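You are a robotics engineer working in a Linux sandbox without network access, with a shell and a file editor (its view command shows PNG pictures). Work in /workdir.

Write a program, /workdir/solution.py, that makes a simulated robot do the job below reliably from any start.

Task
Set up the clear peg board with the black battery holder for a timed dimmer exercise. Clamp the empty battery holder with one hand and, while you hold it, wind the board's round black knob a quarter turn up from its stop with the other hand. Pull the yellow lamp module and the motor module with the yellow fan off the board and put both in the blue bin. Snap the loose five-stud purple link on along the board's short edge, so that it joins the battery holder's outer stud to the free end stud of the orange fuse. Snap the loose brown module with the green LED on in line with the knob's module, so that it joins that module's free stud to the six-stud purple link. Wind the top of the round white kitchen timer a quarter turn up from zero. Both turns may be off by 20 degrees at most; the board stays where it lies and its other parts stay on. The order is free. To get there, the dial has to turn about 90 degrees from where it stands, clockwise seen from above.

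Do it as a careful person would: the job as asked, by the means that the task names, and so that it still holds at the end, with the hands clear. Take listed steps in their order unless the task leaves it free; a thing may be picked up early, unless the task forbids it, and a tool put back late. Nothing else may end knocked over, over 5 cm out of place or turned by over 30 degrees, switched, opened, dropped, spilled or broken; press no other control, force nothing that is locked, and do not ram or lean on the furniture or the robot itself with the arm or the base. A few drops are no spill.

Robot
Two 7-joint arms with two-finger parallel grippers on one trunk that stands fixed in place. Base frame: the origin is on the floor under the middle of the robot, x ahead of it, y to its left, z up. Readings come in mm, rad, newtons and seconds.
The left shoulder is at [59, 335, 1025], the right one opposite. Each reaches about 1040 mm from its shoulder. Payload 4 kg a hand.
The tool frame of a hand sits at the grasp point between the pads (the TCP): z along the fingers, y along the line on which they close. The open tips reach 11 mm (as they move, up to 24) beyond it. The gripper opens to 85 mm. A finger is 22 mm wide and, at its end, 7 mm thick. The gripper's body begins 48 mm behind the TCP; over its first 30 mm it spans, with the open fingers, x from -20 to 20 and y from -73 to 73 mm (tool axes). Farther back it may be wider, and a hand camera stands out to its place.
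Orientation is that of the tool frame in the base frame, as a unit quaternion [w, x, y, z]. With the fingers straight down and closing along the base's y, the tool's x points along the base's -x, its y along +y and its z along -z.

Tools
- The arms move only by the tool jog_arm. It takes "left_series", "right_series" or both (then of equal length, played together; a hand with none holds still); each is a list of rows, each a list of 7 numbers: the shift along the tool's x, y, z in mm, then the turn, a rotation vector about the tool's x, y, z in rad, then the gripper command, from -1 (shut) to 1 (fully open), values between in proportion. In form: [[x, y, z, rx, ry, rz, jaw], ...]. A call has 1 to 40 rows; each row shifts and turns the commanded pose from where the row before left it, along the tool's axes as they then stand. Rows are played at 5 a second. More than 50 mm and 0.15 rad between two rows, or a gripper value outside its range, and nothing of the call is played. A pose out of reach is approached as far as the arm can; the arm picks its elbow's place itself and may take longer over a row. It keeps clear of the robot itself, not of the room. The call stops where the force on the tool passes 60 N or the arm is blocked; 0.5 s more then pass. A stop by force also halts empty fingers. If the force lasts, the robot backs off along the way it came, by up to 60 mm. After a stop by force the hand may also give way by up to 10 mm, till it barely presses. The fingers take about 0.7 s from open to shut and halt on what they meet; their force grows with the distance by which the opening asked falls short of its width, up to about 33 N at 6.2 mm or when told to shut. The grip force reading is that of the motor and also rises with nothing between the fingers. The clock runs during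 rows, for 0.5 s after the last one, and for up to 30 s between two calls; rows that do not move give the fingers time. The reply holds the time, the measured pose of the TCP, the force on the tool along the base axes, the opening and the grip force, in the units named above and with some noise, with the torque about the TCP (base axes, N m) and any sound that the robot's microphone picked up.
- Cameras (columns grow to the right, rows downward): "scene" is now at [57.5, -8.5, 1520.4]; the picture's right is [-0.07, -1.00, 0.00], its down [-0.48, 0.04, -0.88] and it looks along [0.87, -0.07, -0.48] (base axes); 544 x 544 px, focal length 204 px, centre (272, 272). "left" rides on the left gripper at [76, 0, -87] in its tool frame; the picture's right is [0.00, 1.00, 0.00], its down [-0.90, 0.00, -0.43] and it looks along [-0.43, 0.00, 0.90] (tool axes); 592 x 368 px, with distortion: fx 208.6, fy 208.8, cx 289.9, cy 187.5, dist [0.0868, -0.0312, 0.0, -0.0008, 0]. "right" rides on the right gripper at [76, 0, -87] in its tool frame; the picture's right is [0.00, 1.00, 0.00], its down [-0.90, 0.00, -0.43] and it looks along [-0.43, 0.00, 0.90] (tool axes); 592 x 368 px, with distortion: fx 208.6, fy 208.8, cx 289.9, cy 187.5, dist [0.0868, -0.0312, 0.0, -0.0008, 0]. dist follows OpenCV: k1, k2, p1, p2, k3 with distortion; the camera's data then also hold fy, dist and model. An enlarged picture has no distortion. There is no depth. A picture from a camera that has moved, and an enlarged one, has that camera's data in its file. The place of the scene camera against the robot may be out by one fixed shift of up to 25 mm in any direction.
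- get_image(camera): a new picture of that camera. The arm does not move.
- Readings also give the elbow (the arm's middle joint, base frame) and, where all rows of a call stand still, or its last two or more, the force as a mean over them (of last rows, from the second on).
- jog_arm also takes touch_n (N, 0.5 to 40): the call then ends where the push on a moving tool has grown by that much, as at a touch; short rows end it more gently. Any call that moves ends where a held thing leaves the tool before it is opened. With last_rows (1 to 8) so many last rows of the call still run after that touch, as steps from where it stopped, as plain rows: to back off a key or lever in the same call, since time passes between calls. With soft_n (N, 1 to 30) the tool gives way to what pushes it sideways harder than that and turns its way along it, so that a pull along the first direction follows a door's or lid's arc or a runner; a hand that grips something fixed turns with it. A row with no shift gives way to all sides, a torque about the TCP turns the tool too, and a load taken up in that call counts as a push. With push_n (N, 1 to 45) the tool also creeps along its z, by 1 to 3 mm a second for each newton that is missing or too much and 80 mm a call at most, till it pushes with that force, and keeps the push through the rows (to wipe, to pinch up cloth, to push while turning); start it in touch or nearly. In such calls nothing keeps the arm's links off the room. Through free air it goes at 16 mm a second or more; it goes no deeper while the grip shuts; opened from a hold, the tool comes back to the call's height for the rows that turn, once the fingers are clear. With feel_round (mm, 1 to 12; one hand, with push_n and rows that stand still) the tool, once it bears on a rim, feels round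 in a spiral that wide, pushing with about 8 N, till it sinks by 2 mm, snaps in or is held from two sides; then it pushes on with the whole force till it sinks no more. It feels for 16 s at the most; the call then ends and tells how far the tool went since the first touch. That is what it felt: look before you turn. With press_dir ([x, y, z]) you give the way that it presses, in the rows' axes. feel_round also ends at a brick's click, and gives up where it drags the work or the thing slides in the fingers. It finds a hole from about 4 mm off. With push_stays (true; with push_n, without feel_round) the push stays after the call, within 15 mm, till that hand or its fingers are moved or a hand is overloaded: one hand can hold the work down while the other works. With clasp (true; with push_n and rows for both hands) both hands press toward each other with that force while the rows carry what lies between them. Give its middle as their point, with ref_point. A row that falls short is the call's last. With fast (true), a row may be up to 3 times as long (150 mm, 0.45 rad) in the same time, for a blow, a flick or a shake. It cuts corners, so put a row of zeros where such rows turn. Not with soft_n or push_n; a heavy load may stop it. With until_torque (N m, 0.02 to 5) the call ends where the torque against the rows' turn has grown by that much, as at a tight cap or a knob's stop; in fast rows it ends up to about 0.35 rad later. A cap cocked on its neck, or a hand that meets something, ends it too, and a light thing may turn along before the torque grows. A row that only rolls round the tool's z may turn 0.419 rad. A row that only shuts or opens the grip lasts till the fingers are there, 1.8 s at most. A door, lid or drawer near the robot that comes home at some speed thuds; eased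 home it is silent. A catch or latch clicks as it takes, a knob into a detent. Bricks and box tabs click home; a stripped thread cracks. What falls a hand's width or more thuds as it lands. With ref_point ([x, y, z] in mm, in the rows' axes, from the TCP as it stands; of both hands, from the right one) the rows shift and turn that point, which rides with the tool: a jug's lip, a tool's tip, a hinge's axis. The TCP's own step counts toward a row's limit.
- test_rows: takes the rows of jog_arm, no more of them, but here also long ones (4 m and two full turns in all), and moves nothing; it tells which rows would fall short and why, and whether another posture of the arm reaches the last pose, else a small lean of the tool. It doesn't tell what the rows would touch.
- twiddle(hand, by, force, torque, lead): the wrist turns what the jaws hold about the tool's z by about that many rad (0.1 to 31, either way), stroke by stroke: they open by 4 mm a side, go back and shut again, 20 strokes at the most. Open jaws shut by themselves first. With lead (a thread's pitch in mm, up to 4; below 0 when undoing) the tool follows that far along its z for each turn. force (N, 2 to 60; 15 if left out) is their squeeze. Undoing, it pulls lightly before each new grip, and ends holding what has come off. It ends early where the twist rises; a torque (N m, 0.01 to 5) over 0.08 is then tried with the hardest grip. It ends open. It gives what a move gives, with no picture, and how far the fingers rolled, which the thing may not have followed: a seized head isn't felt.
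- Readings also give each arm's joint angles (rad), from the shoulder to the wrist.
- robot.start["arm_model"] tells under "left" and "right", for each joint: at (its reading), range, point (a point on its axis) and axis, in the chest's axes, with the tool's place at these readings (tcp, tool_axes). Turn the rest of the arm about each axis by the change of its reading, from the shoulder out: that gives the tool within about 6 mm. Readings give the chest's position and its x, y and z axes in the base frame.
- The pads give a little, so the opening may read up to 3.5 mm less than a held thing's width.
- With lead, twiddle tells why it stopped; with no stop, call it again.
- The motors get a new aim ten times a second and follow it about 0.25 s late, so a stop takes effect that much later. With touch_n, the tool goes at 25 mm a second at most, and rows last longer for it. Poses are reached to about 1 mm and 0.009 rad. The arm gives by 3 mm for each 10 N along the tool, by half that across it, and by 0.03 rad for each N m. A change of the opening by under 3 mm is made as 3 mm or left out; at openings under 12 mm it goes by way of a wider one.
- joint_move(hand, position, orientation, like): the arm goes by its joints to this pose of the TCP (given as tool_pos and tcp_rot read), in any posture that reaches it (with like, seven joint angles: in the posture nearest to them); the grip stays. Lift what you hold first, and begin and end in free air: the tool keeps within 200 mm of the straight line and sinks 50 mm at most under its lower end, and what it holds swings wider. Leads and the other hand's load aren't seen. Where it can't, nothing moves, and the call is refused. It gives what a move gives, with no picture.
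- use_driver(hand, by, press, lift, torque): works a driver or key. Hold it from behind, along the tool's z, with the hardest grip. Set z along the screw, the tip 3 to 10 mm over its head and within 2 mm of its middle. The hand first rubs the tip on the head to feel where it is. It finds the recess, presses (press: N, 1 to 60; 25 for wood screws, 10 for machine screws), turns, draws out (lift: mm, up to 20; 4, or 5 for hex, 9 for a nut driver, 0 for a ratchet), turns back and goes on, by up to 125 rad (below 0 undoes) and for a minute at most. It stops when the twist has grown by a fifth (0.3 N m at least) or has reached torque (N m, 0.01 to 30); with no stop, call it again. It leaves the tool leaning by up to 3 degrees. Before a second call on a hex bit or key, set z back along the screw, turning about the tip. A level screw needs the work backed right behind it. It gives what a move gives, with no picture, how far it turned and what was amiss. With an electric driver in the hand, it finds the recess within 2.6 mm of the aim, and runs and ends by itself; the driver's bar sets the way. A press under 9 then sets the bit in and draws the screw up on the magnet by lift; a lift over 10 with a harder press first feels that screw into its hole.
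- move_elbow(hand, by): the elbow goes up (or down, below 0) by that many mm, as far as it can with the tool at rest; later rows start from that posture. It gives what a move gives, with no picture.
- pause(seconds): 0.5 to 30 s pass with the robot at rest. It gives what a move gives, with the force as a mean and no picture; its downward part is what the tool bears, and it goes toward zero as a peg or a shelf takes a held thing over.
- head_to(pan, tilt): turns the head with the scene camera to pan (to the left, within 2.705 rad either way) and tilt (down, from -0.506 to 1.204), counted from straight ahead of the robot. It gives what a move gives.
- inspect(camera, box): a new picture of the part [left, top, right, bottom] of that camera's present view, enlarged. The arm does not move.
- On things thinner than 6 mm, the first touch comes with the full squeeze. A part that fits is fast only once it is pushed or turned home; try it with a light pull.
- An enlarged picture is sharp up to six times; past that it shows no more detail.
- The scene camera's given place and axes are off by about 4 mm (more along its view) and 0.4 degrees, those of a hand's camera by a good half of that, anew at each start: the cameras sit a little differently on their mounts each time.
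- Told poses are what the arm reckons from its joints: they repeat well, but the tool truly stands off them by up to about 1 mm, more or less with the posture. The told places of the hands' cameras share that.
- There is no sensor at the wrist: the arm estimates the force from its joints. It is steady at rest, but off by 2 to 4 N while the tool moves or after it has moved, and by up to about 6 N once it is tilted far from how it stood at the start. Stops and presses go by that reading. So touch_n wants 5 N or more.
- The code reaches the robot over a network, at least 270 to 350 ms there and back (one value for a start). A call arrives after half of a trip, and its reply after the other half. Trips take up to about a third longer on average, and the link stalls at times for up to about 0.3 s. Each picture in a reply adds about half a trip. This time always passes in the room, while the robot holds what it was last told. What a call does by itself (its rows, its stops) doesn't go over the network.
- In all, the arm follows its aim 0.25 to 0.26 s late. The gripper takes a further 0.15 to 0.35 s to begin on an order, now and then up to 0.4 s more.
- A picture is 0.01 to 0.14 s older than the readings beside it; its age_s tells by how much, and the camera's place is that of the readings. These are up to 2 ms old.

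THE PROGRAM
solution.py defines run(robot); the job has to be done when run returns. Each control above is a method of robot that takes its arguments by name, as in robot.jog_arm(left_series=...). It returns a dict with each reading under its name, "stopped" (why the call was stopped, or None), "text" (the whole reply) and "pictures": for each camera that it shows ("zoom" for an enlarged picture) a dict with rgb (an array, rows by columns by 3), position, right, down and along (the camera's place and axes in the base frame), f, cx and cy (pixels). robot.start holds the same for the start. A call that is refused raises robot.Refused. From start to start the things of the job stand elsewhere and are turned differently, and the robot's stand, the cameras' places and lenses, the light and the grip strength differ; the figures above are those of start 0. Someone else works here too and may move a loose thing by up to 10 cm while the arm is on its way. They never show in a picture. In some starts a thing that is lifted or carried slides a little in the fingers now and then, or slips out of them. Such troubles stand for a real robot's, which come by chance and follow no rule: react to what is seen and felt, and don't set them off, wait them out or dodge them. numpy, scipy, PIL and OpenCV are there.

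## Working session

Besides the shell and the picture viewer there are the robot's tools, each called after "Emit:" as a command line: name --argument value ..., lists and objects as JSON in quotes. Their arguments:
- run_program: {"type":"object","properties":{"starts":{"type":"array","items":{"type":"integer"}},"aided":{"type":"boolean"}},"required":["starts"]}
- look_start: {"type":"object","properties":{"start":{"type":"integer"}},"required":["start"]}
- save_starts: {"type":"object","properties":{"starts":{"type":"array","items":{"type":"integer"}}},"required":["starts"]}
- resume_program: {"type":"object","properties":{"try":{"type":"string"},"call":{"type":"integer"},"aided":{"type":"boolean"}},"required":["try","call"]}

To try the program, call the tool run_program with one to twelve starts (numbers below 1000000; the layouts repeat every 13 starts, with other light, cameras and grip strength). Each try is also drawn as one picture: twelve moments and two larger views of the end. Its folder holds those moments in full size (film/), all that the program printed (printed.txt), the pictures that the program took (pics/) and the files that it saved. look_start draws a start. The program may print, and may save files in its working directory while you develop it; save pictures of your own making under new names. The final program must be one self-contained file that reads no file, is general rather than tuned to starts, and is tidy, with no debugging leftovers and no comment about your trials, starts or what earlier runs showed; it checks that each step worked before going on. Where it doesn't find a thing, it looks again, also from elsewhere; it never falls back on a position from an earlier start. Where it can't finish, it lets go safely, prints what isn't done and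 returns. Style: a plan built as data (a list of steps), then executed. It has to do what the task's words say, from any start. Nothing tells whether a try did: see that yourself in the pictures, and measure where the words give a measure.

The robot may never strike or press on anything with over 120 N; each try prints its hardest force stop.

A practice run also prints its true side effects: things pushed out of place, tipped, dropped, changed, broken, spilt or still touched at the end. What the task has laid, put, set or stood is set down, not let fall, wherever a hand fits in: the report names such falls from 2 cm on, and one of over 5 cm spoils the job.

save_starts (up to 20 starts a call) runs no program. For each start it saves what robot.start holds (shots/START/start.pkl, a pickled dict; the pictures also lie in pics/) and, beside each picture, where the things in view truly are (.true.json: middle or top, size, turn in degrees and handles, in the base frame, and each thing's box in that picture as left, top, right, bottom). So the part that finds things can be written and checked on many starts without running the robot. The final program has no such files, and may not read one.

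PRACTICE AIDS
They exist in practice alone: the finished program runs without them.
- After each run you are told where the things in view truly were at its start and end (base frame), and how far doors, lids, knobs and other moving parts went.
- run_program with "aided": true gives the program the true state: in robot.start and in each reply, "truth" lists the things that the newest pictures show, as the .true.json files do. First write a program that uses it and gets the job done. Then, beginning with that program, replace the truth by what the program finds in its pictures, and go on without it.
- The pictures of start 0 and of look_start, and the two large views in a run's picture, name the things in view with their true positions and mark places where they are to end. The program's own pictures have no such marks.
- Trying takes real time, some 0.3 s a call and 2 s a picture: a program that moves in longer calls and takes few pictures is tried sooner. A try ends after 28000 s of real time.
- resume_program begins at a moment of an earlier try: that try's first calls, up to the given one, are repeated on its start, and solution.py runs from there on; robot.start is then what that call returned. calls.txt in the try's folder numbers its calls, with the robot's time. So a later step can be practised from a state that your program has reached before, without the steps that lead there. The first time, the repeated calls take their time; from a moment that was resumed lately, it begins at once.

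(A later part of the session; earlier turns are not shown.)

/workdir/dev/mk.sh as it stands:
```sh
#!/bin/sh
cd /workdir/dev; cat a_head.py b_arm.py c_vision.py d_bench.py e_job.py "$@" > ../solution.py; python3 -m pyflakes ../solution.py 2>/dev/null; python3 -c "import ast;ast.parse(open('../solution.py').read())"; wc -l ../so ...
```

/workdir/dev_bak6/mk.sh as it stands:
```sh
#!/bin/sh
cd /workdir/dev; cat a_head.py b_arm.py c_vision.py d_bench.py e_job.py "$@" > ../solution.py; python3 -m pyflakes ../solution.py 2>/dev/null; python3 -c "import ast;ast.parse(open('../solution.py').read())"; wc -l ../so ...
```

```bash
cd /workdir/dev; cat d_bench.py
```

```text
# ---------------------------------------------------------------- knowing the bench

HOVER = 70.0                                      # a hand looks from this far before it goes in
FREE_HEIGHT, CARRY_HEIGHT = 170.0, 72.0           # least heights of travel over the bench
CAMERA = np.array([76.0, 0.0, -87.0])             # in the tool frame
HAND_DOUBT = [2.5, 2.5, 5.0, 0.25, 0.25, 0.25]    # how far a camera's mount may be out
HEAD_DOUBT = [20.0, 20.0, 20.0, 0.4, 0.4, 0.4]


def slant(pose, place):
    """How far from the vertical a hand's camera sees a place."""
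    ray = pose.point(CAMERA) - place.pose.at
    return math.degrees(math.atan2(math.hypot(*ray[:2]), ray[2]))


class Bench:
    """Where things are, how to find them again, and moves that keep clear of them."""

    def __init__(self, robot):
        self.robot = robot
        self.sounds = Counter()
        self.slips = {}                           # where a hand was when it lost a part
        self.arms = [Arm(robot, name, self.sounds, self.slips) for name in ("left", "right")]
        self.wide = dict(robot.start["pictures"])
        self.first_poses = {arm.name: arm.pose for arm in self.arms}
        self.mounts = {camera: np.zeros(6) for camera in ("left", "right", "scene")}
        self.gains = {camera: white_balance(picture["rgb"]) for camera, picture in self.wide.items()}
        self.pan = None
        self.area = WORK_AREA
        self.places = {}
        self.seated = [LAMP, FAN]

    # ------------------------------------------------------------ seeing

    def place(self, thing):
        if thing.name not in self.places:
            self.search(thing)
        return self.places[thing.name]

    def seat(self, part):
        return self.place(BOARD).child(*part.seat, UPPER_LEVEL)

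    def is_seated(self, part):
        return any(part is other for other in self.seated)

    def face(self, pan):
        if pan != self.pan:
            self.robot.head_to(pan=pan, tilt=0.8)
            self.wide["scene"] = self.robot.get_image(camera="scene")["pictures"]["scene"]
            self.pan = pan

    def look(self, arm, points):
        """An enlarged view of the points from a hand's camera or, with no arm, from the head."""
        camera = arm.name if arm else "scene"
        if arm:
            points = self.first_poses[camera].point(arm.measured.local(points))
        size = np.array(self.wide[camera]["rgb"].shape[1::-1], float)
        at = np.clip(View(self.wide[camera], self.mounts[camera]).pixels(points), 0, size)
        half = size / 2 * np.clip(1.05 * (np.ptp(at, axis=0) / size).max(), 1 / 6, 1.0)
        middle = np.clip((at.min(axis=0) + at.max(axis=0)) / 2, half, size - half)
        reply = self.robot.inspect(camera=camera, box=[*map(float, middle - half), *map(float, middle + half)])
        picture = reply["pictures"]["zoom"]
        return View(dict(picture, rgb=(picture["rgb"] * self.gains[camera]).astype(np.float32)), self.mounts[camera])

    def overview(self, pan=0.0):
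        """Views of the whole work area from the head, with both arms out of the way."""
        self.park()
        self.face(pan)
        return [self.look(None, self.area.point(block(x0, x1, y - 240, y + 240, 0, top)))
                for x0, x1, top in ((-390, -100, 40), (-150, 380, BIN_RIM)) for y in (-430, 0, 430)]

    def lookouts(self):
        """Sets of views of the work area, each from somewhere else."""
        for pan in (0.0, 0.3, -0.3):
            yield self.overview(pan)
        for arm in self.arms:
            for x, y in ((-170, 0), (-170, 250), (100, 250), (100, 0)):
                point = self.area.point([x, y * arm.side, 0])
                self.go(arm, self.vantage(arm, point, 330.0, 35.0))
                yield [self.look(arm, point + block(-300, 300, -400, 400, 0, 0))]

    def unlike(self, thing):
        """A test for points at which other things could be mistaken for this one."""
        boxes = []
        if isinstance(thing, Part):
            boxes += [(self.places[other.name], block(-70, 70, -115, 115, -99, 99))
                      for other in (BLUE_BIN, RED_BIN) if other.name in self.places]
        if thing is LINK and BOARD.name in self.places:
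            boxes += [(self.places[BOARD.name], box) for box in BOARD_LINKS]
        if thing is LAMP and self.is_seated(FAN):
            boxes += [(self.seat(FAN), block(-55, 55, -55, 55, -99, 99))]

        def test(points):
            hidden = np.zeros(points.shape[:-1], bool)
            for place, box in boxes:
                local = place.local(points)
                hidden |= np.all((local > box.min(axis=0)) & (local < box.max(axis=0)), axis=-1)
            return hidden
        return test

    def spot(self, thing, views, around, half):
        """The rough place of a thing in some views, or None."""
        score, place = find(views, thing.pattern, around, half, self.unlike(thing))
        if score < thing.pattern.least:
            return None
        if thing.shape is BIN_SHAPE:
            views = sorted(views, key=lambda view: np.count_nonzero(outline(view, place, BIN_SHAPE, 0.2)))[-2:]
            starts = [place._replace(yaw=yaw) for yaw in range(0, 360, 45)]
            score, place = fit_outline(views, thing.pattern.patches[0][0], BIN_SHAPE, starts, 24.0)
            return place if score > 0.3 else None
        return place._replace(yaw=0.0) if thing is TIMER else place

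    def survey(self, things, views):
        """Note the places of those things that the views show. True if they show all."""
        for thing in things:
            place = self.spot(thing, views, self.area, WORK_HALF)
            if place:
                self.places[thing.name] = place
        return all(thing.name in self.places for thing in things)

    def search(self, thing):
        self.places.pop(thing.name, None)
        if not any(self.survey([thing], views) for views in self.lookouts()):
            raise Trouble("the %s is nowhere to be seen" % thing.name)

    def board_studs(self):
        """The board's studs that no loose part covers."""
        board, studs = self.place(BOARD), BOARD_STUDS
        for part in (LINK, LED):
            if part.name in self.places:
                covers = board.local(self.places[part.name].point(part.studs))
                studs = studs[cdist(studs[:, :2], covers[:, :2]).min(axis=1) > 12]
        return studs

    def over_board(self, place):
        return np.all(np.abs(self.place(BOARD).local(place.pose.at)[:2]) < [140, 98])

    def fit_part(self, view, part, rough, level):
        """A loose part's place from its studs. On the board its height has to be measured too."""
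        height, doubt = (level + UPPER_LEVEL, 10.0) if self.over_board(rough) else (level, 0.1)
        top = view.meet(view.pixels(rough.point([0, 0, PLATE])), height + PLATE)
        yaw = self.place(part).yaw + wrap(2 * (rough.yaw - self.place(part).yaw)) / 2
        return fit_studs(view, [Place(*top[:2], height, yaw)], part.studs, min(len(part.studs), 4), doubt)

    def measure(self, arm, thing):
        """Measure a thing with the hand's camera from where it is. The view, or None if it isn't there."""
        last = self.place(thing)._replace(z=arm.level)
        reach = np.abs(np.vstack(thing.shape)[:, :2]).max()
        margin = 15.0 if thing is BOARD else 45.0
        view = self.look(arm, np.vstack([last.point(np.vstack(thing.shape)) + shift
                                         for shift in block(-margin, margin, -margin, margin, 0, 0)]))
        if thing is BLUE_BIN:
            score, place = fit_outline([view], "blue", BIN_SHAPE, [last, last._replace(yaw=last.yaw + 180)], 16.0)
            place = place if score > 0.4 else None
        else:
            place = self.spot(thing, [view], last, (reach + 90.0,) * 2)
        if place and thing is TIMER:
            score, place = fit_outline([view], "white", DIAL_SHAPE, [place], 6.0)
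            place = place if score > 0.55 else None
        elif place and thing is BOARD:
            place = fit_board(view, place, self.board_studs(), 5)
        elif place and isinstance(thing, Part):
            place = self.fit_part(view, thing, place, arm.level)
        elif isinstance(thing, Part) and self.over_board(last):     # glare may hide its colour
            place = self.fit_part(view, thing, self.place(thing), arm.level)
            place = place if place and place.z > arm.level + UPPER_LEVEL - 3 else None
        if not place:
            return None
        self.places[thing.name] = place
        return view

    def vantage(self, arm, point, distance, pitch=0.0, aside=0.0):
        """A pose in free air from which the hand's camera has a point in view, clear of the fingers."""
        axes = attitude(arm.outward(point) + aside, pitch)
        for farther in range(0, 200, 20):
            pose = arm.drawn_in(Pose(point - axes @ (CAMERA + (distance + farther) * turn("y", -17)[:, 2]), axes))
            if gap(pose.point(arm.body()), self.obstacles()) > 15:
                break
        return pose

    def nearest(self, place):
        return min(self.arms, key=lambda arm: np.linalg.norm(arm.shoulder - place.pose.at))

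    def locate(self, thing, arm=None):
        """Measure the board or the bin from above, searching for it if it has gone."""
        arm = arm or self.nearest(self.place(thing))
        for aside in (0.0, 40.0, -40.0):
            if thing is BOARD:
                pose = self.vantage(arm, self.place(thing).pose.at, 250.0, aside=aside)
            else:
                pose = self.vantage(arm, self.place(thing).point([0, 0, 60]), 290.0, 42.0, aside / 2)
            self.go(arm, pose)
            view = self.measure(arm, thing)
            if view:
                return view
            self.search(thing)
        raise Trouble("the %s cannot be made out from close by" % thing.name)

    def views_around(self, place):
        """Views of a place from the head and, from three sides, from a hand."""
        arm, middle = self.nearest(place), place.point([0, 0, 15])
        box = middle + block(-100, 100, -100, 100, -15, 35)
        self.park()
        self.face(0.0)
        views = [self.look(None, box)]
        arm.opening = 85.0
        for pitch, aside in ((-20, 80 * arm.side), (15, 0), (-20, -80 * arm.side)):
            self.go(arm, self.vantage(arm, middle, 260.0, pitch, aside))
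            views.append(self.look(arm, box))
        return [view for view in views if view.sample([[middle]])[1].min() > 10]

    def find_fallen(self, part):
        """The pose of a part that may lie any way up, or None if it is not seen outside the bins."""
        for views in self.lookouts():
            rough = self.spot(part, views, self.area, WORK_HALF)
            if rough:
                score, pose = fit_pose(self.views_around(rough), part, rough)
                if score > 0.35:
                    return pose
        return None

    # ------------------------------------------------------------ moving

    def obstacles(self, *ignored):
        """The boxes that stand on the bench, each with its place."""
        boxes = [(self.places[thing.name], box) for thing in (BOARD, BLUE_BIN, RED_BIN, TIMER)
                 if thing.name in self.places and not any(thing is other for other in ignored) for box in thing.shape]
        if BOARD.name in self.places and not any(BOARD is other for other in ignored):
            boxes += [(self.seat(part), box) for part in self.seated for box in part.shape]
        return boxes

    def other(self, arm):
        return self.arms[arm is self.arms[0]]

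    def go(self, arm, goal, alone=True):
        """Take a hand to a pose in free air, no higher than the things on the way demand."""
        other = self.other(arm)
        if alone:
            self.park(other)
        body, obstacles = arm.body(), self.obstacles()

        def room(poses):
            return min(gap(np.vstack([pose.point(body) for pose in poses]), obstacles), arm.gap_to(other, other.pose, poses))

        needed = min(12.0, room([arm.pose, goal]) - 1)
        near = np.linalg.norm((goal.at - arm.pose.at)[:2]) < 110
        lowest = CARRY_HEIGHT if arm.load or near else FREE_HEIGHT
        for height in arm.level + np.arange(lowest, 280.0, 15.0):
            poses = arm.route(goal, height)
            if room(poses) >= needed:
                arm.follow(poses)
                arm.pose = arm.measured
                return
        raise Trouble("the %s arm has no free way" % arm.name)

    def park(self, *arms):
        for arm in arms or self.arms:
            if np.linalg.norm(arm.pose.at - arm.home.at) > 10:
                self.go(arm, arm.home, alone=False)

    def effort(self, arm, pose, points, obstacles):
        """How awkward it is for a hand to go in to a pose; infinite where it cannot."""
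        way = [pose.backed(distance) for distance in np.linspace(HOVER, 0.0, 5)]
        if not arm.reaches(*way):
            return math.inf
        room = gap(np.vstack([step.point(points) for step in way]), obstacles)
        elbow, _, roll = np.abs(arm.bends(pose))
        strain = 3 * roll + 40 * max(0.0, roll - 2.3) + 10 * max(0.0, 0.7 - elbow)
        return math.inf if room < 1.5 else strain + 3 * max(0.0, 15 - room)

    def close_in(self, thing, plan, opening):
        """Hover before the pose that `plan` picks and measure the thing there, until it stays put.

        Returns the arm and the pose, corrected by the measurement.
        """
        for _ in range(4):
            expected = self.place(thing)
            arm, pose = plan()
            if not arm.load:
                arm.opening = opening
            hovers = [arm.drawn_in(Pose(pose.point([x, 0, z]), pose.axes)) for x, z in ((0, -HOVER), (-35, -HOVER - 20))]
            vantages = [self.vantage(arm, expected.pose.at, 250.0, *way) for way in ((0, 0), (35, 30), (10, -60))]
            for viewpoint in [hover for hover in hovers if slant(hover, expected) < 50] + vantages:
                self.go(arm, viewpoint)
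                if self.measure(arm, thing):
                    break
            else:
                self.search(thing)
                continue
            found = self.place(thing)
            if found.distance(expected) < 8 and abs(wrap(found.yaw - expected.yaw)) < 5:
                pose = found.pose.times(expected.pose.inverse()).times(pose)
                if viewpoint is not hovers[0]:
                    self.go(arm, hovers[0])
                arm.line(arm.drawn_in(pose.backed(HOVER - 20)))
                return arm, pose
        raise Trouble("the %s is never where it was last seen" % thing.name)


def easiest(options, what):
    """Of options that begin with their effort, the rest of the easiest."""
    best = min(options, key=lambda option: option[0], default=[math.inf])
    if math.isinf(best[0]):
        raise Trouble("no hand can get at the %s" % what)
    return best[1:]
```

```bash
cd /workdir/dev; cat e_job.py
```

```text
# ---------------------------------------------------------------- the steps

QUARTER = 90.0
GRIP_LEANS = {LAMP.name: (-36, -22, 0, 20), FAN.name: (-38, -25)}     # the fan's blades bar the others
HOLDER_OPENING, KNOB_OPENING = 67.0, 28.0
KNOB_STROKE, KNOB_PUSH = 100.0, 3.0               # the longest stroke, and N on the knob's top


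class Job(Bench):
    """The steps of the job. Each can be begun again from wherever it broke off."""

    def __init__(self, robot):
        super().__init__(robot)
        self.bin_contents, self.bin_spots_used = [], []     # x and y in the bin, and a weight
        self.rests = {}                                     # where each loose part lay on the bench
        self.dial_turn = 0.0

    # ------------------------------------------------------------ getting ready

    def find_things(self):
        self.survey([BOARD, BLUE_BIN, RED_BIN, TIMER], self.overview())
        self.place(BOARD)

    def calibrate_hand(self, index):
        """Learn where a hand's camera sits, from three views of the board and one touch."""
        arm = self.arms[index]
        arm.opening = 85.0
        sightings, places = [], []
        for aside in (-80.0 * arm.side, 80.0 * arm.side, 0.0):
            board = self.place(BOARD)
            self.go(arm, self.vantage(arm, board.pose.at, 250.0, aside=aside))
            view = self.look(arm, board.point(block(-150, 130, -110, 90, 10, 10)))
            place = self.spot(BOARD, [view], board, (230.0, 230.0))
            place = place and fit_board(view, place, BOARD_STUDS, 7, 30.0)
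            if place:
                sightings.append((view.picture, *sight_studs(view, place, BOARD_STUDS, 2.5)))
                places.append(place)
                self.places[BOARD.name] = place
        if len(places) < 2 or max(place.distance(places[0]) for place in places) > 20:
            self.search(BOARD)
            raise Trouble("the views of the board do not agree")
        _, board = adjust(sightings, places[-1], HAND_DOUBT + [50, 50, 30, 20])
        probes = [(stud[2], Pose(board.point(stud), attitude(board.yaw + heading)).backed(fingertip(0)))
                  for stud in PROBE_STUDS for heading in range(0, 360, 90)]
        pose, = easiest(((self.effort(arm, pose, hand_points(40), self.obstacles(BOARD)) + height, pose)
                         for height, pose in probes), BOARD.name)
        arm.opening = 0.0
        self.go(arm, pose.raised(35))
        with arm.visit(pose.raised(-14), 0.0, touch=True) as touched:
            if not touched:
                raise Trouble("the board was not felt where it was seen")
            arm.level = board.z + arm.measured.at[2] - pose.at[2]
        self.area = WORK_AREA._replace(z=arm.level)
        self.mounts[arm.name], self.places[BOARD.name] = adjust(
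            sightings, board._replace(z=arm.level), HAND_DOUBT + [50, 50, 0.01, 20])

    def calibrate_head(self):
        """Learn where the head's camera sits from the measured board, then find all things anew."""
        self.park()
        self.face(0.0)
        board = self.place(BOARD)
        view = self.look(None, board.point(block(-180, 170, -140, 130, 10, 10)))
        seen = self.spot(BOARD, [view], board, (220.0, 220.0))
        seen = seen and fit_board(view, seen, BOARD_STUDS, 6, 30.0)
        if not seen:
            raise Trouble("the head camera cannot make out the board")
        sighting = (view.picture, *sight_studs(view, seen, BOARD_STUDS, 2.5))
        self.mounts["scene"], _ = adjust([sighting], board, HEAD_DOUBT + [0.01] * 4)
        self.survey([BLUE_BIN, RED_BIN, TIMER, LINK, LED], self.overview())

    # ------------------------------------------------------------ taking parts

    def carrier(self, part):
        return next((arm for arm in self.arms if arm.load and arm.load.part is part), None)

    def take(self, arm, part, lying, pose):
        """Go in, grip a part and lift it."""
        hold = squared(pose.inverse().times(lying))
        width = part.width if abs(hold.axes[1, 0]) > 0.5 else STUD_TOP
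        with arm.visit(pose, arm.opening):
            arm.grip(0.0)
            if abs(arm.width - width) > 3:
                raise Trouble("the fingers did not close on the %s" % part.name)
            arm.load = Load(part, squared(arm.measured.inverse().times(lying)), width, arm.pose)
            self.seated = [other for other in self.seated if other is not part]
            self.places.pop(part.name, None)
            self.slips.pop(part.name, None)
            pops = self.sounds["pop"]
            try:
                arm.line(pose.raised(24), 4.0)
            finally:
                self.sounds["pop"] = max(pops, self.sounds["pop"] - 1)    # the part's own
        return arm

    def pull_off(self, part):
        """Pull a module off the board, held by one end so that the other can reach deep into the bin."""
        def plan():
            seat, options = self.seat(part), []
            for arm, lean in itertools.product(self.arms, GRIP_LEANS[part.name]):
                height = 1.5 + 0.16 * abs(lean)
                poses = [Pose(seat.point([0, 27.0 * end, height]), attitude(seat.yaw + 90 * end, lean))
                         .backed(fingertip(part.width)) for end in (1, -1)]
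                efforts = [self.effort(arm, pose, hand_points(32), self.obstacles(BOARD)) for pose in poses]
                if not math.isinf(min(efforts)):
                    pose = poses[np.argmin(efforts)]
                    cost = self.way_into_bin(arm, part, pose.inverse().times(seat.pose))[0]
                    options.append((0.15 * min(efforts) + cost, arm, pose))
            return easiest(options, part.name)

        arm, pose = self.close_in(BOARD, plan, 32.0)
        return self.take(arm, part, self.seat(part).pose, pose)

    def way_to_grip(self, part, lying, then, alongs, pitches):
        """The hand, its pose and its opening for a loose part; `then` tells the effort of going on with a hold."""
        edge_up = abs(lying.axes[2, 0])
        heading = bearing(lying.axes[:, 2 if edge_up > 0.7 else 0])
        opening = np.abs(turn("z", heading)[:, 0] @ lying.axes) @ [part.width, 0.0, STUD_TOP] + 12
        points = np.vstack([hand_points(opening), hand_points(opening - 12)])
        obstacles = self.obstacles() + [(lying, box) for box in part.shape[1:]]
        options = []
        for arm, along in itertools.product(self.arms, alongs):
            tip = lying.point([0, along, STUD_TOP / 2]) - UP * (3 + 3.5 * edge_up)
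            tip[2] = max(tip[2], arm.level + 2)
            grips = []
            for end, pitch, lean in itertools.product((90, -90), pitches, (0, 4, 8, 12)):
                axes = arm.leaned(attitude(heading + end, pitch), tip, lean)
                pose = Pose(tip + UP * 0.15 * (lean + abs(pitch)), axes).backed(fingertip(part.width))
                grips.append((self.effort(arm, pose, points, obstacles) + 2 * lean + abs(along) + 0.3 * abs(pitch), pose))
            options += [(effort + then(arm, part, squared(pose.inverse().times(lying)))[0], arm, pose, opening)
                        for effort, pose in sorted(grips, key=lambda grip: grip[0])[:2] if effort < math.inf]
        return easiest(options, part.name)

    def pick_up(self, part, then):
        """Pick up a part that lies flat, near its middle."""
        arm, pose = self.close_in(
            part, lambda: self.way_to_grip(part, self.place(part).pose, then, (0, 14, -14), [0])[:2], part.width + 12)
        self.rests.setdefault(part.name, self.place(part))
        return self.take(arm, part, self.place(part).pose, pose)

    def pick_fallen(self, part, lying, then):
        arm, pose, opening = self.way_to_grip(part, lying, then, (0, 14, -14, 28, -28), (0, 20, -20, 38, -38))
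        arm.opening = opening
        self.go(arm, arm.drawn_in(pose.backed(HOVER)))
        return self.take(arm, part, lying, pose)

    def release(self, arm):
        width, arm.load = arm.load.width, None
        arm.grip(width + 9)

    def set_down(self, arm, pose):
        """Lower a held part to a pose of the hand, or as far as it goes, and let go."""
        part, hold, width, _ = arm.load
        self.go(arm, arm.drawn_in(pose.backed(HOVER)))
        with arm.visit(pose.raised(8), width + 9, touch=True) as touched:
            if not touched:
                arm.line(pose.raised(-3), 3.0, touch_n=TOUCH)
            self.release(arm)
        lying = pose.times(hold)
        self.places[part.name] = Place(*lying.at, bearing(lying.axes[:, 0]))

    # ------------------------------------------------------------ into the bin

    def look_into_bin(self, arm=None):
        """Measure the bin, and note the spots of its floor on which something lies; the yellow things are tall."""
        view = self.locate(BLUE_BIN, arm)
        floor = sheet(self.place(BLUE_BIN), 56.0, 96.0, BIN_FLOOR + 7, 8.0)
        rgb, inside = view.sample(floor)
        fits = colours(rgb)
        taken = (fits["blue"] < 0.2) & (rgb.max(axis=-1) > 40) & (inside > 0)
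        spots = self.place(BLUE_BIN).local(floor[taken])[:, :2]
        self.bin_contents = np.column_stack([spots, 0.02 + 0.1 * fits["yellow"][taken]]).tolist()

    def way_into_bin(self, arm, part, hold):
        """The cost of the gentlest way to set a held part down in the bin, its outer pose and its inner."""
        bin_ = self.place(BLUE_BIN)
        held = hold.point(np.vstack(part.shape))
        points = np.vstack([held, hand_points(part.width + 9)])
        shoulder = bin_.local(arm.shoulder)
        spots = np.reshape(self.bin_contents + self.bin_spots_used, (-1, 3))

        def poses(x, y, heading, pitch, slant, fall):
            axes = (Rotation.from_euler("z", heading[:, None], degrees=True).as_matrix() @ DOWNWARD
                    @ Rotation.from_euler("y", pitch[:, None], degrees=True).as_matrix())
            inner = np.column_stack([x, y, BIN_FLOOR + fall - (axes[:, 2] @ held.T).min(axis=1)])
            back = -axes[:, :, 1][:, [1, 0]] * [-1, 1] * np.tan(np.radians(slant))[:, None]
            outer = inner + np.column_stack([back, np.ones(len(x))]) * (BIN_RIM + 15 - BIN_FLOOR - fall)[:, None]
            return axes, outer, inner

        def breach(axes, outer, inner):
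            cloud, worst = points @ axes.transpose(0, 2, 1), np.zeros(len(axes))
            for at in np.linspace(outer, inner, 9):
                span = np.linalg.norm(at - HAND * axes[:, :, 2] - shoulder, axis=1)
                worst = np.maximum.reduce([worst, 6 - room_in_bin(cloud + at[:, None]), span - STRETCH + 4])
            return worst

        def cost(values):
            axes, outer, inner = poses(*values)
            lying = (held @ axes.transpose(0, 2, 1) + inner[:, None])[:, :, None]
            apart = np.linalg.norm(lying[..., :2] - spots[:, :2], axis=-1) + 0.12 * lying[..., 2]
            crowding = np.maximum(16 - apart.min(axis=1), 0) @ spots[:, 2]
            sink = (axes @ hold.point([0, 0, 12]) + inner)[:, 2] - 12 - BIN_FLOOR
            return 0.5 * (sink + values[-1]) + 3 * np.maximum(sink - 38, 0) + crowding + 20 * breach(axes, outer, inner)

        ahead = bearing(-shoulder)
        bounds = [(-55, 55), (-100, 85), (ahead - 60, ahead + 60), (-10, 55), (0, 55), (0, 60)]
        best = least_of(cost, [bounds] * 2, 10, 90)
        way = poses(*best.x[:, None])
        axes, outer, inner = (array[0] for array in way)
        return (best.fun if breach(*way)[0] < 4 else math.inf,
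                bin_.pose.times(Pose(outer, axes)), bin_.pose.times(Pose(inner, axes)))

    def lower_into_bin(self, arm):
        part, hold, width, _ = arm.load
        for _ in range(3):
            expected = self.place(BLUE_BIN)
            outer, inner = easiest([self.way_into_bin(arm, part, hold)], "floor of the bin")
            self.go(arm, outer)
            if not self.measure(arm, BLUE_BIN):
                self.look_into_bin(arm)
            elif self.place(BLUE_BIN).distance(expected) < 5:
                break
        else:
            raise Trouble("the bin is never where it was last seen")
        held = self.place(BLUE_BIN).local(inner.times(hold).point(np.vstack(part.shape)))
        self.bin_spots_used.append([*held[np.argsort(held[:, 2])[:2], :2].mean(axis=0), 1.0])
        with arm.visit(Pose(inner.at + 0.12 * (outer.at - inner.at), inner.axes), width + 9):
            arm.line(inner.raised(-3), 3.0, touch_n=TOUCH)
            self.release(arm)

    def by_bin(self, point, margin):
        return np.all(np.abs(self.place(BLUE_BIN).local(point)[:2]) < np.add([67, 108], margin))

    def stow(self, part):
        """Put a module in the bin, from its seat or from wherever it has fallen."""
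        if self.is_seated(part):
            self.look_into_bin()
            self.pull_off(part)
        elif not self.carrier(part):
            lying = self.find_fallen(part)
            if lying and not self.by_bin(lying.at, 0):
                self.pick_fallen(part, lying, self.way_into_bin)
            elif lying or part.name not in self.slips or self.by_bin(self.slips[part.name], 80):
                return
            else:
                raise Trouble("the %s is nowhere to be seen" % part.name)
        self.lower_into_bin(self.carrier(part))
        if self.spot(part, self.overview(), self.area, WORK_HALF):
            raise Trouble("something yellow lies outside the bin")

    # ------------------------------------------------------------ the knob

    def sight_knob(self, arm):
        """Look between the open fingers: the middle of the knob's top, and its turn from the stop."""
        board = self.place(BOARD)._replace(z=arm.level)
        arm.grip(KNOB_OPENING)
        for aside in (-30.0, 30.0, 0.0):
            seen = knob_top(self.look(arm, board.point(KNOB + block(-20, 20, -20, 20, -5, 5))), board.point(KNOB))
            if seen:
                return seen[0], (board.yaw - seen[1] + 45.0) % 360.0 - 45.0
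            arm.line(arm.pose.turned(aside))
        raise Trouble("the line on the knob cannot be made out")

    def turn_knob(self, arm, axes):
        """Roll the knob under the shut fingertips; a pinch would lever its module off the pegs.

        The strokes end with the hand turned to `axes`. The fingers slip a little, so each is measured.
        """
        loose, push, stroke, turned = self.loose, KNOB_PUSH, 0.0, 0.0
        for strokes_left in range(6, -1, -1):
            before = turned
            top, turned = self.sight_knob(arm)
            if abs(QUARTER - turned) < 10:
                return
            if self.loose > loose or not strokes_left:
                break
            if stroke:
                push += 1.6 * float(np.clip(1 - (turned - before) / stroke, 0.0, 1.0))
            stroke = float(np.clip(1.12 * (QUARTER - turned), -KNOB_STROKE, KNOB_STROKE))
            start = Pose(top, axes).turned(max(stroke, 0.0)).backed(fingertip(0))
            arm.grip(0.0)
            arm.line(start.raised(4))
            if not arm.line(start.raised(-4), 1.0, touch_n=TOUCH):
                raise Trouble("the knob was not felt where it was seen")
            count = math.ceil(abs(stroke) / 7.5)
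            arm.push(push)
            arm.push(push, [[0.0, 0.0, 0.0, 0.0, 0.0, math.radians(stroke) / count, -1.0]] * count)
            arm.line(arm.pose.raised(10), 3.0)
            arm.pose = arm.measured
        raise Trouble("the knob stands at %.0f degrees" % turned)

    def two_hand_poses(self):
        """The hand that clamps the holder and its pose, and the pose in which the other ends on the knob."""
        board, obstacles, options = self.place(BOARD), self.obstacles(BOARD), []
        for clamp, winder in (self.arms, self.arms[::-1]):
            grips = [(pitch, Pose(board.point(HOLDER), attitude(board.yaw + 90 * end, pitch)).backed(fingertip(HOLDER_WIDTH)))
                     for end in (1, -1) for pitch in range(-24, 25, 8)]
            grips = [(self.effort(clamp, pose, hand_points(HOLDER_OPENING), obstacles) + abs(pitch), pose)
                     for pitch, pose in grips]
            for heading in range(0, 360, 30):
                last = Pose(board.point(KNOB), attitude(heading)).backed(fingertip(0))
                sweep = [last.turned(angle) for angle in np.linspace(0.0, KNOB_STROKE, 4)]
                effort = max(self.effort(winder, pose, hand_points(KNOB_OPENING), obstacles) for pose in sweep)
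                if math.isinf(effort) or not winder.reaches(*sweep):
                    continue
                for grip_effort, grip in grips:
                    if grip_effort < math.inf:
                        room = winder.gap_to(clamp, grip, sweep + [sweep[-1].backed(HOVER)])
                        options.append((effort + grip_effort + 2 * max(0.0, 70 - room) if room > 12 else math.inf,
                                        clamp, grip, last))
        return easiest(options, "battery holder and the knob at once")

    @contextmanager
    def clamping(self, arm):
        """Hold the battery holder, about which the open fingers stand."""
        loose = self.loose
        try:
            arm.grip(HOLDER_WIDTH + 0.2, HOLDER_WIDTH - 3)
            if abs(arm.width - HOLDER_WIDTH) > 2:
                raise Trouble("the fingers did not close on the battery holder")
            if self.loose > loose:
                raise Trouble("the battery holder has come loose")
            yield
        finally:
            arm.grip(HOLDER_OPENING)

    def wind_knob(self):
        """Both hands go in before the clamp shuts, since an arm on its way shakes the other."""
        self.press_loose_parts()
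        clamp, *poses = self.two_hand_poses()
        winder = self.other(clamp)
        grip, last = (self.place(BOARD).pose.inverse().times(pose) for pose in poses)
        _, grip = self.close_in(BOARD, lambda: (clamp, self.place(BOARD).pose.times(grip)), HOLDER_OPENING)
        last = self.place(BOARD)._replace(z=winder.level).pose.times(last)
        winder.opening = KNOB_OPENING
        with clamp.visit(grip, HOLDER_OPENING):
            try:
                self.go(winder, last.turned(KNOB_STROKE).backed(HOVER), alone=False)
                with winder.visit(last.turned(KNOB_STROKE).raised(8), KNOB_OPENING), self.clamping(clamp):
                    self.turn_knob(winder, last.axes)
            finally:
                self.park(winder)

    # ------------------------------------------------------------ pressing

    def press(self, arm, pose, depth):
        """Push down with shut fingers, harder each time, until something snaps. True if it did."""
        snaps = self.sounds["snap"]
        arm.grip(0.0)
        with arm.visit(pose.raised(4), 0.0):
            touched = arm.line(pose.raised(-depth), 1.0, touch_n=TOUCH)
            for force in (14, 18, 24) if touched else ():
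                arm.push(force)
                if self.sounds["snap"] > snaps:
                    return True
        return False

    def way_to_press(self, point, yaw):
        """The hand, and its pose with shut fingers on a point, their broad side along `yaw`."""
        options = []
        for arm, end, lean in itertools.product(self.arms, (0, 180), (0, 3, 6, 10, 15)):
            pose = Pose(point + UP * 0.15 * lean, arm.leaned(attitude(yaw + end), point, lean)).backed(fingertip(0))
            effort = self.effort(arm, pose, hand_points(0), self.obstacles(BOARD))
            options.append((effort + 8 * lean + 0.05 * np.linalg.norm(point - arm.pose.at), arm, pose))
        return easiest(options, BOARD.name)

    @property
    def loose(self):
        """How many more parts were heard to pop off than to snap on, apart from those that were meant to."""
        return self.sounds["pop"] - self.sounds["snap"]

    def press_loose_parts(self):
        """Press the parts that the hands may have strained, one by one, until none is loose."""
        added = [(*part.seat, UPPER_LEVEL + PLATE + 2) for part in (LINK, LED) if self.is_seated(part)]
        for spot in added + PRESS_SPOTS:
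            if self.loose > 0:
                self.press(*self.close_in(BOARD, lambda: self.way_to_press(
                    self.place(BOARD).point(spot), self.place(BOARD).yaw), 0.0), 6.0)

    def secure_parts(self):
        self.press_loose_parts()
        if self.loose > 0:
            raise Trouble("a part was heard to come loose and does not snap back")

    # ------------------------------------------------------------ snapping parts on

    def way_onto(self, place, arm, part, hold):
        """The effort of laying a held part on a place, and the hand's pose for it."""
        poses = [place.child(0, 0, 0, end).pose.times(hold.inverse()) for end in (0, 180)]
        return min(((self.effort(arm, pose, hand_points(part.width + 9), self.obstacles(BOARD)), pose) for pose in poses),
                   key=lambda option: option[0])

    def off_seat(self, part):
        """How far the farther end stud of a part is from the stud that it belongs on."""
        ends = [place.point(part.studs[[0, -1]])[:, :2] for place in (self.place(part), self.seat(part))]
        return cdist(*ends).min(axis=1).max()

    def lay_on_seat(self, arm):
        part, _, width, taken = arm.load

        def plan():
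            return arm, *easiest([self.way_onto(self.seat(part), arm, part, arm.load.hold)], "place of the " + part.name)

        _, pose = self.close_in(BOARD, plan, 0.0)
        self.sight_hold(arm)
        with arm.visit(pose.raised(7), width + 9, touch=True) as touched:
            if not touched:
                arm.line(pose.raised(-2), 3.0, touch_n=TOUCH)
                self.places[part.name] = self.seat(part)
                self.release(arm)
        if arm.load:
            self.set_down(arm, taken)
            raise Trouble("the %s met something above its studs" % part.name)

    def sight_hold(self, arm):
        part, hold = arm.load[:2]
        lying = arm.measured.times(hold)
        view = self.look(arm, lying.point(block(-25, 25, -70, 70, 0, PLATE)))
        studs, pixels = sight_studs(view, lying, part.studs, 7.0)
        errors = stud_errors(view, lying, studs, pixels) @ lying.axes[:2, :2]
        return hold.point(studs)[:, 0], errors * [1, np.sign(hold.axes[0, 1])]

    def lay_flat(self, part):
        """Take a part that lies askew back to where it lay on the bench."""
        lying = self.find_fallen(part)
        if not lying:
            raise Trouble("the %s is nowhere to be seen" % part.name)
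        way_back = partial(self.way_onto, self.rests[part.name])
        arm = self.pick_fallen(part, lying, way_back)
        self.set_down(arm, way_back(arm, part, arm.load.hold)[1])

    def press_home(self, part):
        def plan():
            place = self.place(part)
            return self.way_to_press(place.point([0, 0, STUD_TOP if part is LINK else PLATE]), place.yaw + 90)

        arm, pose = self.close_in(part, plan, part.width + 12)
        self.measure(arm, BOARD)
        if self.off_seat(part) > 3:
            raise Trouble("the %s does not lie on its studs" % part.name)
        if not self.press(arm, pose, 6.0):
            raise Trouble("the %s did not snap" % part.name)
        self.seated.append(part)
        self.sounds["snap"] -= 1

    def snap_on(self, part):
        if not self.carrier(part):
            if part.name in self.slips or (
                    part.name in self.rests and self.over_board(self.place(part)) and self.off_seat(part) > 8):
                self.lay_flat(part)
            self.pick_up(part, partial(self.way_onto, self.seat(part)))
        self.lay_on_seat(self.carrier(part))
        self.press_home(part)

    # ------------------------------------------------------------ the timer

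    def read_scale(self):
        self.face(0.0)
        view = self.look(None, self.place(TIMER).point(block(-45, 45, -45, 45, 20, 70)))
        return dial_scale(view, fit_outline([view], "white", DIAL_SHAPE, [self.place(TIMER)], 3.0)[1])

    def turn_dial(self, angle):
        """One stroke: grip the dial alone and turn it, pressing the timer's base onto the bench."""
        pivot = np.array([-5.0, 0.0, fingertip(2 * DIAL_RADIUS)])

        def plan():
            point, obstacles, options = self.place(TIMER).point([0, 0, DIAL_GRIP]), self.obstacles(TIMER), []
            for arm, pitch, aside in itertools.product(self.arms, range(0, 41, 5), range(-90, 91, 15)):
                turns = [attitude(arm.outward(point) + aside + angle * share, pitch) for share in (0.5, 0.0, -0.5)]
                sweep = [Pose(point - axes @ pivot, axes) for axes in turns]
                effort = max(self.effort(arm, pose, hand_points(80), obstacles) for pose in sweep)
                options.append((effort + 0.5 * pitch + 0.02 * np.linalg.norm(point - arm.pose.at), arm, sweep[0]))
            return easiest(options, TIMER.name)

        arm, pose = self.close_in(TIMER, plan, 80.0)
        before = self.read_scale()
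        down = -UP @ pose.axes
        press = turn("y", math.degrees(math.atan2(down[0], down[2])) / 3) @ down
        with arm.visit(pose, 80.0):
            arm.grip(0.0)
            if abs(arm.width - 2 * DIAL_RADIUS) > 3:
                raise Trouble("the fingers did not close on the dial")
            count = math.ceil(abs(angle) / 3)
            rows = [[0.0, 0.0, 0.0, *map(float, down * math.radians(angle) / count), -1.0]] * count
            arm.push(12, press_dir=press.tolist())
            arm.push(12, rows + arm.rows([arm.pose] * 2), press_dir=press.tolist(), ref_point=pivot.tolist())
            arm.grip(80.0)
            arm.line(arm.drawn_in(arm.pose.backed(45)))
        self.measure(arm, TIMER)
        turned = dial_shift(before, self.read_scale(), angle + 6)
        self.dial_turn += angle if turned is None else turned
        return turned

    def wind_timer(self):
        """Wind in short strokes, a little past the mark, since the dial runs back."""
        for _ in range(7):
            missing = QUARTER + 6 - self.dial_turn
            if missing < 7:
                return
            self.turn_dial(min(missing, 33.0))
        raise Trouble("the dial has turned only %.0f degrees" % self.dial_turn)

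    # ------------------------------------------------------------ the end

    def let_go(self):
        """Put back whatever is still held, and take the hands away."""
        for arm in self.arms:
            if arm.load:
                self.set_down(arm, arm.load.taken)
        self.park()


Step = namedtuple("Step", "text action arguments needed")

PLAN = [
    Step("find the things", Job.find_things, (), True),
    Step("calibrate the left hand", Job.calibrate_hand, (0,), True),
    Step("calibrate the right hand", Job.calibrate_hand, (1,), True),
    Step("calibrate the head camera", Job.calibrate_head, (), False),
    Step("put the lamp module in the blue bin", Job.stow, (LAMP,), False),
    Step("put the fan module in the blue bin", Job.stow, (FAN,), False),
    Step("clamp the holder and wind the knob", Job.wind_knob, (), False),
    Step("see that the board's own parts are fast", Job.secure_parts, (), False),
    Step("snap on the five-stud link", Job.snap_on, (LINK,), False),
    Step("snap on the LED module", Job.snap_on, (LED,), False),
    Step("see that all parts are fast", Job.secure_parts, (), False),
    Step("wind the timer", Job.wind_timer, (), False),
    Step("take the hands clear", Job.let_go, (), False),
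]
ATTEMPTS = 6


def attempt(job, step):
    """Carry out a step, beginning again after trouble. True if it worked."""
    for _ in range(ATTEMPTS):
        try:
            step.action(job, *step.arguments)
            return True
        except (Trouble, job.robot.Refused) as trouble:
            print("%s: %s" % (step.text, trouble))
    return False


def run(robot):
    job = Job(robot)
    undone = []
    for index, step in enumerate(PLAN):
        if not attempt(job, step):
            attempt(job, PLAN[-1])
            undone += PLAN[index:-1] if step.needed else [step]
            if step.needed:
                break
    print("Not done: " + "; ".join(step.text for step in undone) if undone else "All steps are done.")
```

```bash
cd /workdir/dev; cat z_debug.py; echo ------; cat y_drop.py; echo -----; cat /tmp/q10.py; echo ----; cat /tmp/ed.py /tmp/lp.py /tmp/pic.py; ls /workdir/runs | tail -20
```

```text
# ---- debugging tail
import traceback
np.set_printoptions(precision=1, suppress=True, linewidth=200)
_NAMES = {BOARD.name: 'practice board', BLUE_BIN.name: 'spares bin', TIMER.name: 'dial', LINK.name: 'five-stud link', LED.name: 'green led module', LAMP.name: 'lamp module', FAN.name: 'fan motor'}
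_LOG = []
class _Proxy:
    def __init__(s, robot):
        s.r = robot; s.start = robot.start; s.Refused = robot.Refused; s.T = {}; s.t = 0; s.n = 0; s.last = {}
    def __getattr__(s, name):
        def call(**k):
            r = getattr(s.r, name)(**k); s.n += 1; s.t = r.get('time', s.t)
            if r.get('truth') is not None:
                s.last = {t['name']: t for t in r['truth']}; s.T.update(s.last)
            heard = [l for l in r['text'].splitlines() if l.startswith('heard') or 'reach' in l]
            if name in ('jog_arm', 'twiddle'):
                h = k.get('hand') or ('left' if 'left_series' in k else 'right')
                opts = {a: b for a, b in k.items() if 'series' not in a and a in ('touch_n', 'push_n', 'by')}
                _L('  %s %s n=%d %s p=%s F=%s w=%.1f g=%.0f q7=%.2f %s %s' % (name[:3], h[0], len(k.get(h + '_series', [])), opts or '', np.array(r[h + '_tool_pos']), np.array(r[h + '_contact_force']), r[h + '_width'], r[h + '_gripper_force'], r[h + '_joint angles'][6], (r['stopped'] or '')[15:75], heard or ''))
            elif heard: _L('  %s %s' % (name, heard))
            return r
        return call
def _L(text):
    _LOG.append('%3d %5.1f %s' % (_P.n, _P.t, text))
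_measure = Bench.measure
def _m(self, arm, thing):
    v = _measure(self, arm, thing); p = self.places.get(thing.name); t = _P.last.get(_NAMES[thing.name])
    _L('MEASURE %s %s %s %s truth %s' % (arm.name[0], thing.name, 'ok' if v else 'FAILED', np.array(p), t and (t['centre'], t.get('yaw'), t.get('tilt'), t.get('now'))))
    return v
Bench.measure = _m
def _wrap(owner, name, show):
    f = getattr(owner, name) if owner else globals()[name]
    def g(*a, **k):
        r = f(*a, **k); _L('%s %s' % (name.upper(), show(r, *a))); return r
    setattr(owner, name, g) if owner else globals().__setitem__(name, g)
_wrap(Bench, 'survey', lambda r, s, things, v: {t.name: np.array(s.places.get(t.name)) for t in things})
_wrap(Job, 'sight_knob', lambda r, *a: (r and (r[0].round(2).tolist(), round(r[1])), _P.T.get('dimmer knob', {}).get('now')))
_wrap(Job, 'way_into_bin', lambda r, s, a, p, h: (a.name, round(float(r[0]), 1), r[2].at))
_wrap(None, 'dial_shift', lambda r, *a: (r, _P.T.get('dial', {}).get('now')))
_wrap(Job, 'off_seat', lambda r, *a: round(r, 1))
def _held(s, arm):
    t = _P.last.get(_NAMES[arm.load.part.name]); P = arm.measured.times(arm.load.hold)
    return t and (P.local(t['centre']).round(1).tolist(), np.sign(arm.load.hold.axes[0, 1]), t['tilt'])
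_wrap(Job, 'sight_hold', lambda r, s, arm: (r[0].round().tolist(), r[1].round(1).tolist(), _held(s, arm)))
_wrap(None, 'fit_pose', lambda r, v, part, rough: (len(v), round(float(r[0]), 2), np.array(rough), r[1].at, round(math.degrees(math.acos(r[1].axes[2, 2]))), round(bearing(r[1].axes[:, 0])), (lambda t: t and (t['centre'], t['yaw'], t['tilt']))(_P.T.get(_NAMES[part.name]))))
_rel = Job.release
def _r(self, arm):
    _L('RELEASE %s %s' % (arm.load.part.name, np.array(arm.measured.times(arm.load.hold).at)) + ' err %s' % (arm.measured.times(arm.load.hold).at - self.seat(arm.load.part).pose.at)) if arm.load.part.name in (LINK.name, LED.name) else None; _rel(self, arm)
Job.release = _r
_attempt = attempt
def attempt(job, step):
    _L('== %s %s' % (step.text, dict(+job.sounds) or '')); return _attempt(job, step)
_print = print
def print(*a):
    _L('PRINT ' + ' '.join(map(str, a))); _print('%.0f' % _P.t, *a)
_run = run
def run(robot):
    global _P
    _P = _Proxy(robot)
    try:
        _run(_P)
    except Exception:
        _print(traceback.format_exc()[-900:])
    _print('sounds', ' '.join(l[l.index('heard') + 7:-2].replace('pop', 'P').replace('snap', 'S').replace(', ', '') + '@%.0f' % float(l.split()[1]) for l in _LOG if 'heard' in l))
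    open('log.txt', 'w').write('\n'.join(_LOG) + '\n')
------


# ---- experiment: drop the modules and photograph them
import pickle
_SHOTS = []
def _drop(self, part):
    rng = np.random.default_rng(int(abs(self.robot.start['left_tool_pos'][0]) * 10 + self.robot.start['pictures']['scene']['rgb'].sum() % 1000) + len(part.name))
    self.look_into_bin()
    arm = self.pull_off(part)
    _, outer, _ = self.way_into_bin(arm, part, arm.load.hold)
    route = arm.route(outer, outer.at[2])
    arm.follow(route[:int(len(route) * rng.uniform(0.3, 0.7))])
    point = arm.measured.times(arm.load.hold).at; high = point[2]
    arm.load = None; arm.grip(45.0)
    point[2] = self.level + 15
    self.park(); self.face(0.0)
    views = [self.look(None, point + block(-150, 150, -150, 150, -15, 30))]
    arm = min(self.arms, key=lambda arm: np.linalg.norm(arm.shoulder - point))
    for pitch, aside in ((15, 0), (-25, 0), (-25, 90), (-25, -90)):
        try:
            self.go(arm, self.vantage(arm, point, 260.0, pitch, aside))
            views.append(self.look(arm, point + block(-130, 130, -130, 130, -15, 30)))
        except Trouble as t:
            print(pitch, aside, t)
    T = self.robot.T.get(_NAMES[part.name])
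    print(part.name, 'from', point.round(), round(high), T and {k: T[k] for k in T if k in ('centre', 'yaw', 'tilt')})
    _SHOTS.append(dict(part=part.name, point=point, level=self.level, truth=T, views=[(v.picture, self.mounts['scene' if not i else arm.name]) for i, v in enumerate(views)], places={k: tuple(v) for k, v in self.places.items()}))
    pickle.dump(_SHOTS, open('shots.pkl', 'wb'))
PLAN[4:-1] = [Step('drop lamp', _drop, (LAMP,), False), Step('drop fan', _drop, (FAN,), False)]
ATTEMPTS = 1
-----
exec(open('/tmp/lp.py').read()); import pickle,time
for f in sorted(glob.glob('/workdir/runs/05[34]_*/shots.pkl')):
  for s in pickle.load(open(f,'rb')):
    part={p.name:p for p in (LAMP,FAN,LINK,LED)}[s['part']]; c=np.array(s['truth']['centre'])
    V=[View(p,m) for p,m in s['views']]; V=[v for v in V if v.sample(c[None,None])[1][0,0]>10]
    b=Bench.__new__(Bench); b.places={k:Place(*v) for k,v in s['places'].items()}; b.seated=[FAN] if part is LAMP else []
    sc0,rough=find(V[:1],part.pattern,Place(*s['point'][:2],s['level'],0),(250,250),b.unlike(part))
    t=time.time(); sc,P=fit_pose(V,part,rough if sc0>part.pattern.least else Place(*c[:2],s['level'],0))
    mid={'lamp module':16,'fan module':16.8,'five-stud link':5,'LED module':6}[part.name]
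    print(f[14:25],part.name[:4],len(V),'rough %.2f'%sc0,np.round(rough.pose.at-c)[:2],'fit %.2f'%sc,'err',P.point([0,0,mid])-c,'tilt',round(math.degrees(math.acos(P.axes[2,2]))),s['truth']['tilt'],'yaw',round(wrap(2*(bearing(P.axes[:,0])-s['truth']['yaw']))/2),'%.0fs'%(time.time()-t))
----
def sub(path, old, new):
    s=open(path).read(); assert s.count(old)==1, (path, old[:50], s.count(old)); open(path,'w').write(s.replace(old,new))
def between(path, a, b, new):
    s=open(path).read(); i=s.index(a); j=s.index(b,i); open(path,'w').write(s[:i]+new+s[j:])
import sys,json,glob,builtins
from PIL import Image
for f in ('a_head','b_arm','c_vision','d_bench','e_job'): exec(open('/workdir/dev/%s.py'%f).read())
np.set_printoptions(precision=1,suppress=True,linewidth=180)
def load(path):
    j=json.load(open(path[:-4]+'.json')); j=j.get('camera',j) if isinstance(j.get('camera'),dict) else j
    p={k:(np.array(v) if isinstance(v,list) else v) for k,v in j.items()}; p['rgb']=np.array(Image.open(path).convert('RGB')); return p
import glob
def pic(run,n):
    calls=[l.split() for l in open(run+'/calls.txt')]
    ins=[int(c[0]) for c in calls if c[3]=='inspect']
    return sorted(glob.glob(run+'/pics/*_zoom.png'))[ins.index(n)]
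052_start237
052_start3571
052_start500321
052_start58
052_start64422
052_start7783
053_start0
053_start10
053_start12
053_start2
053_start3
053_start5
053_start7
053_start9
054_start1
054_start10
054_start11
054_start4
054_start6
054_start8
```

```bash
cd /workdir/dev; ./mk.sh z_debug.py
```

```text
1693 ../solution.py
```

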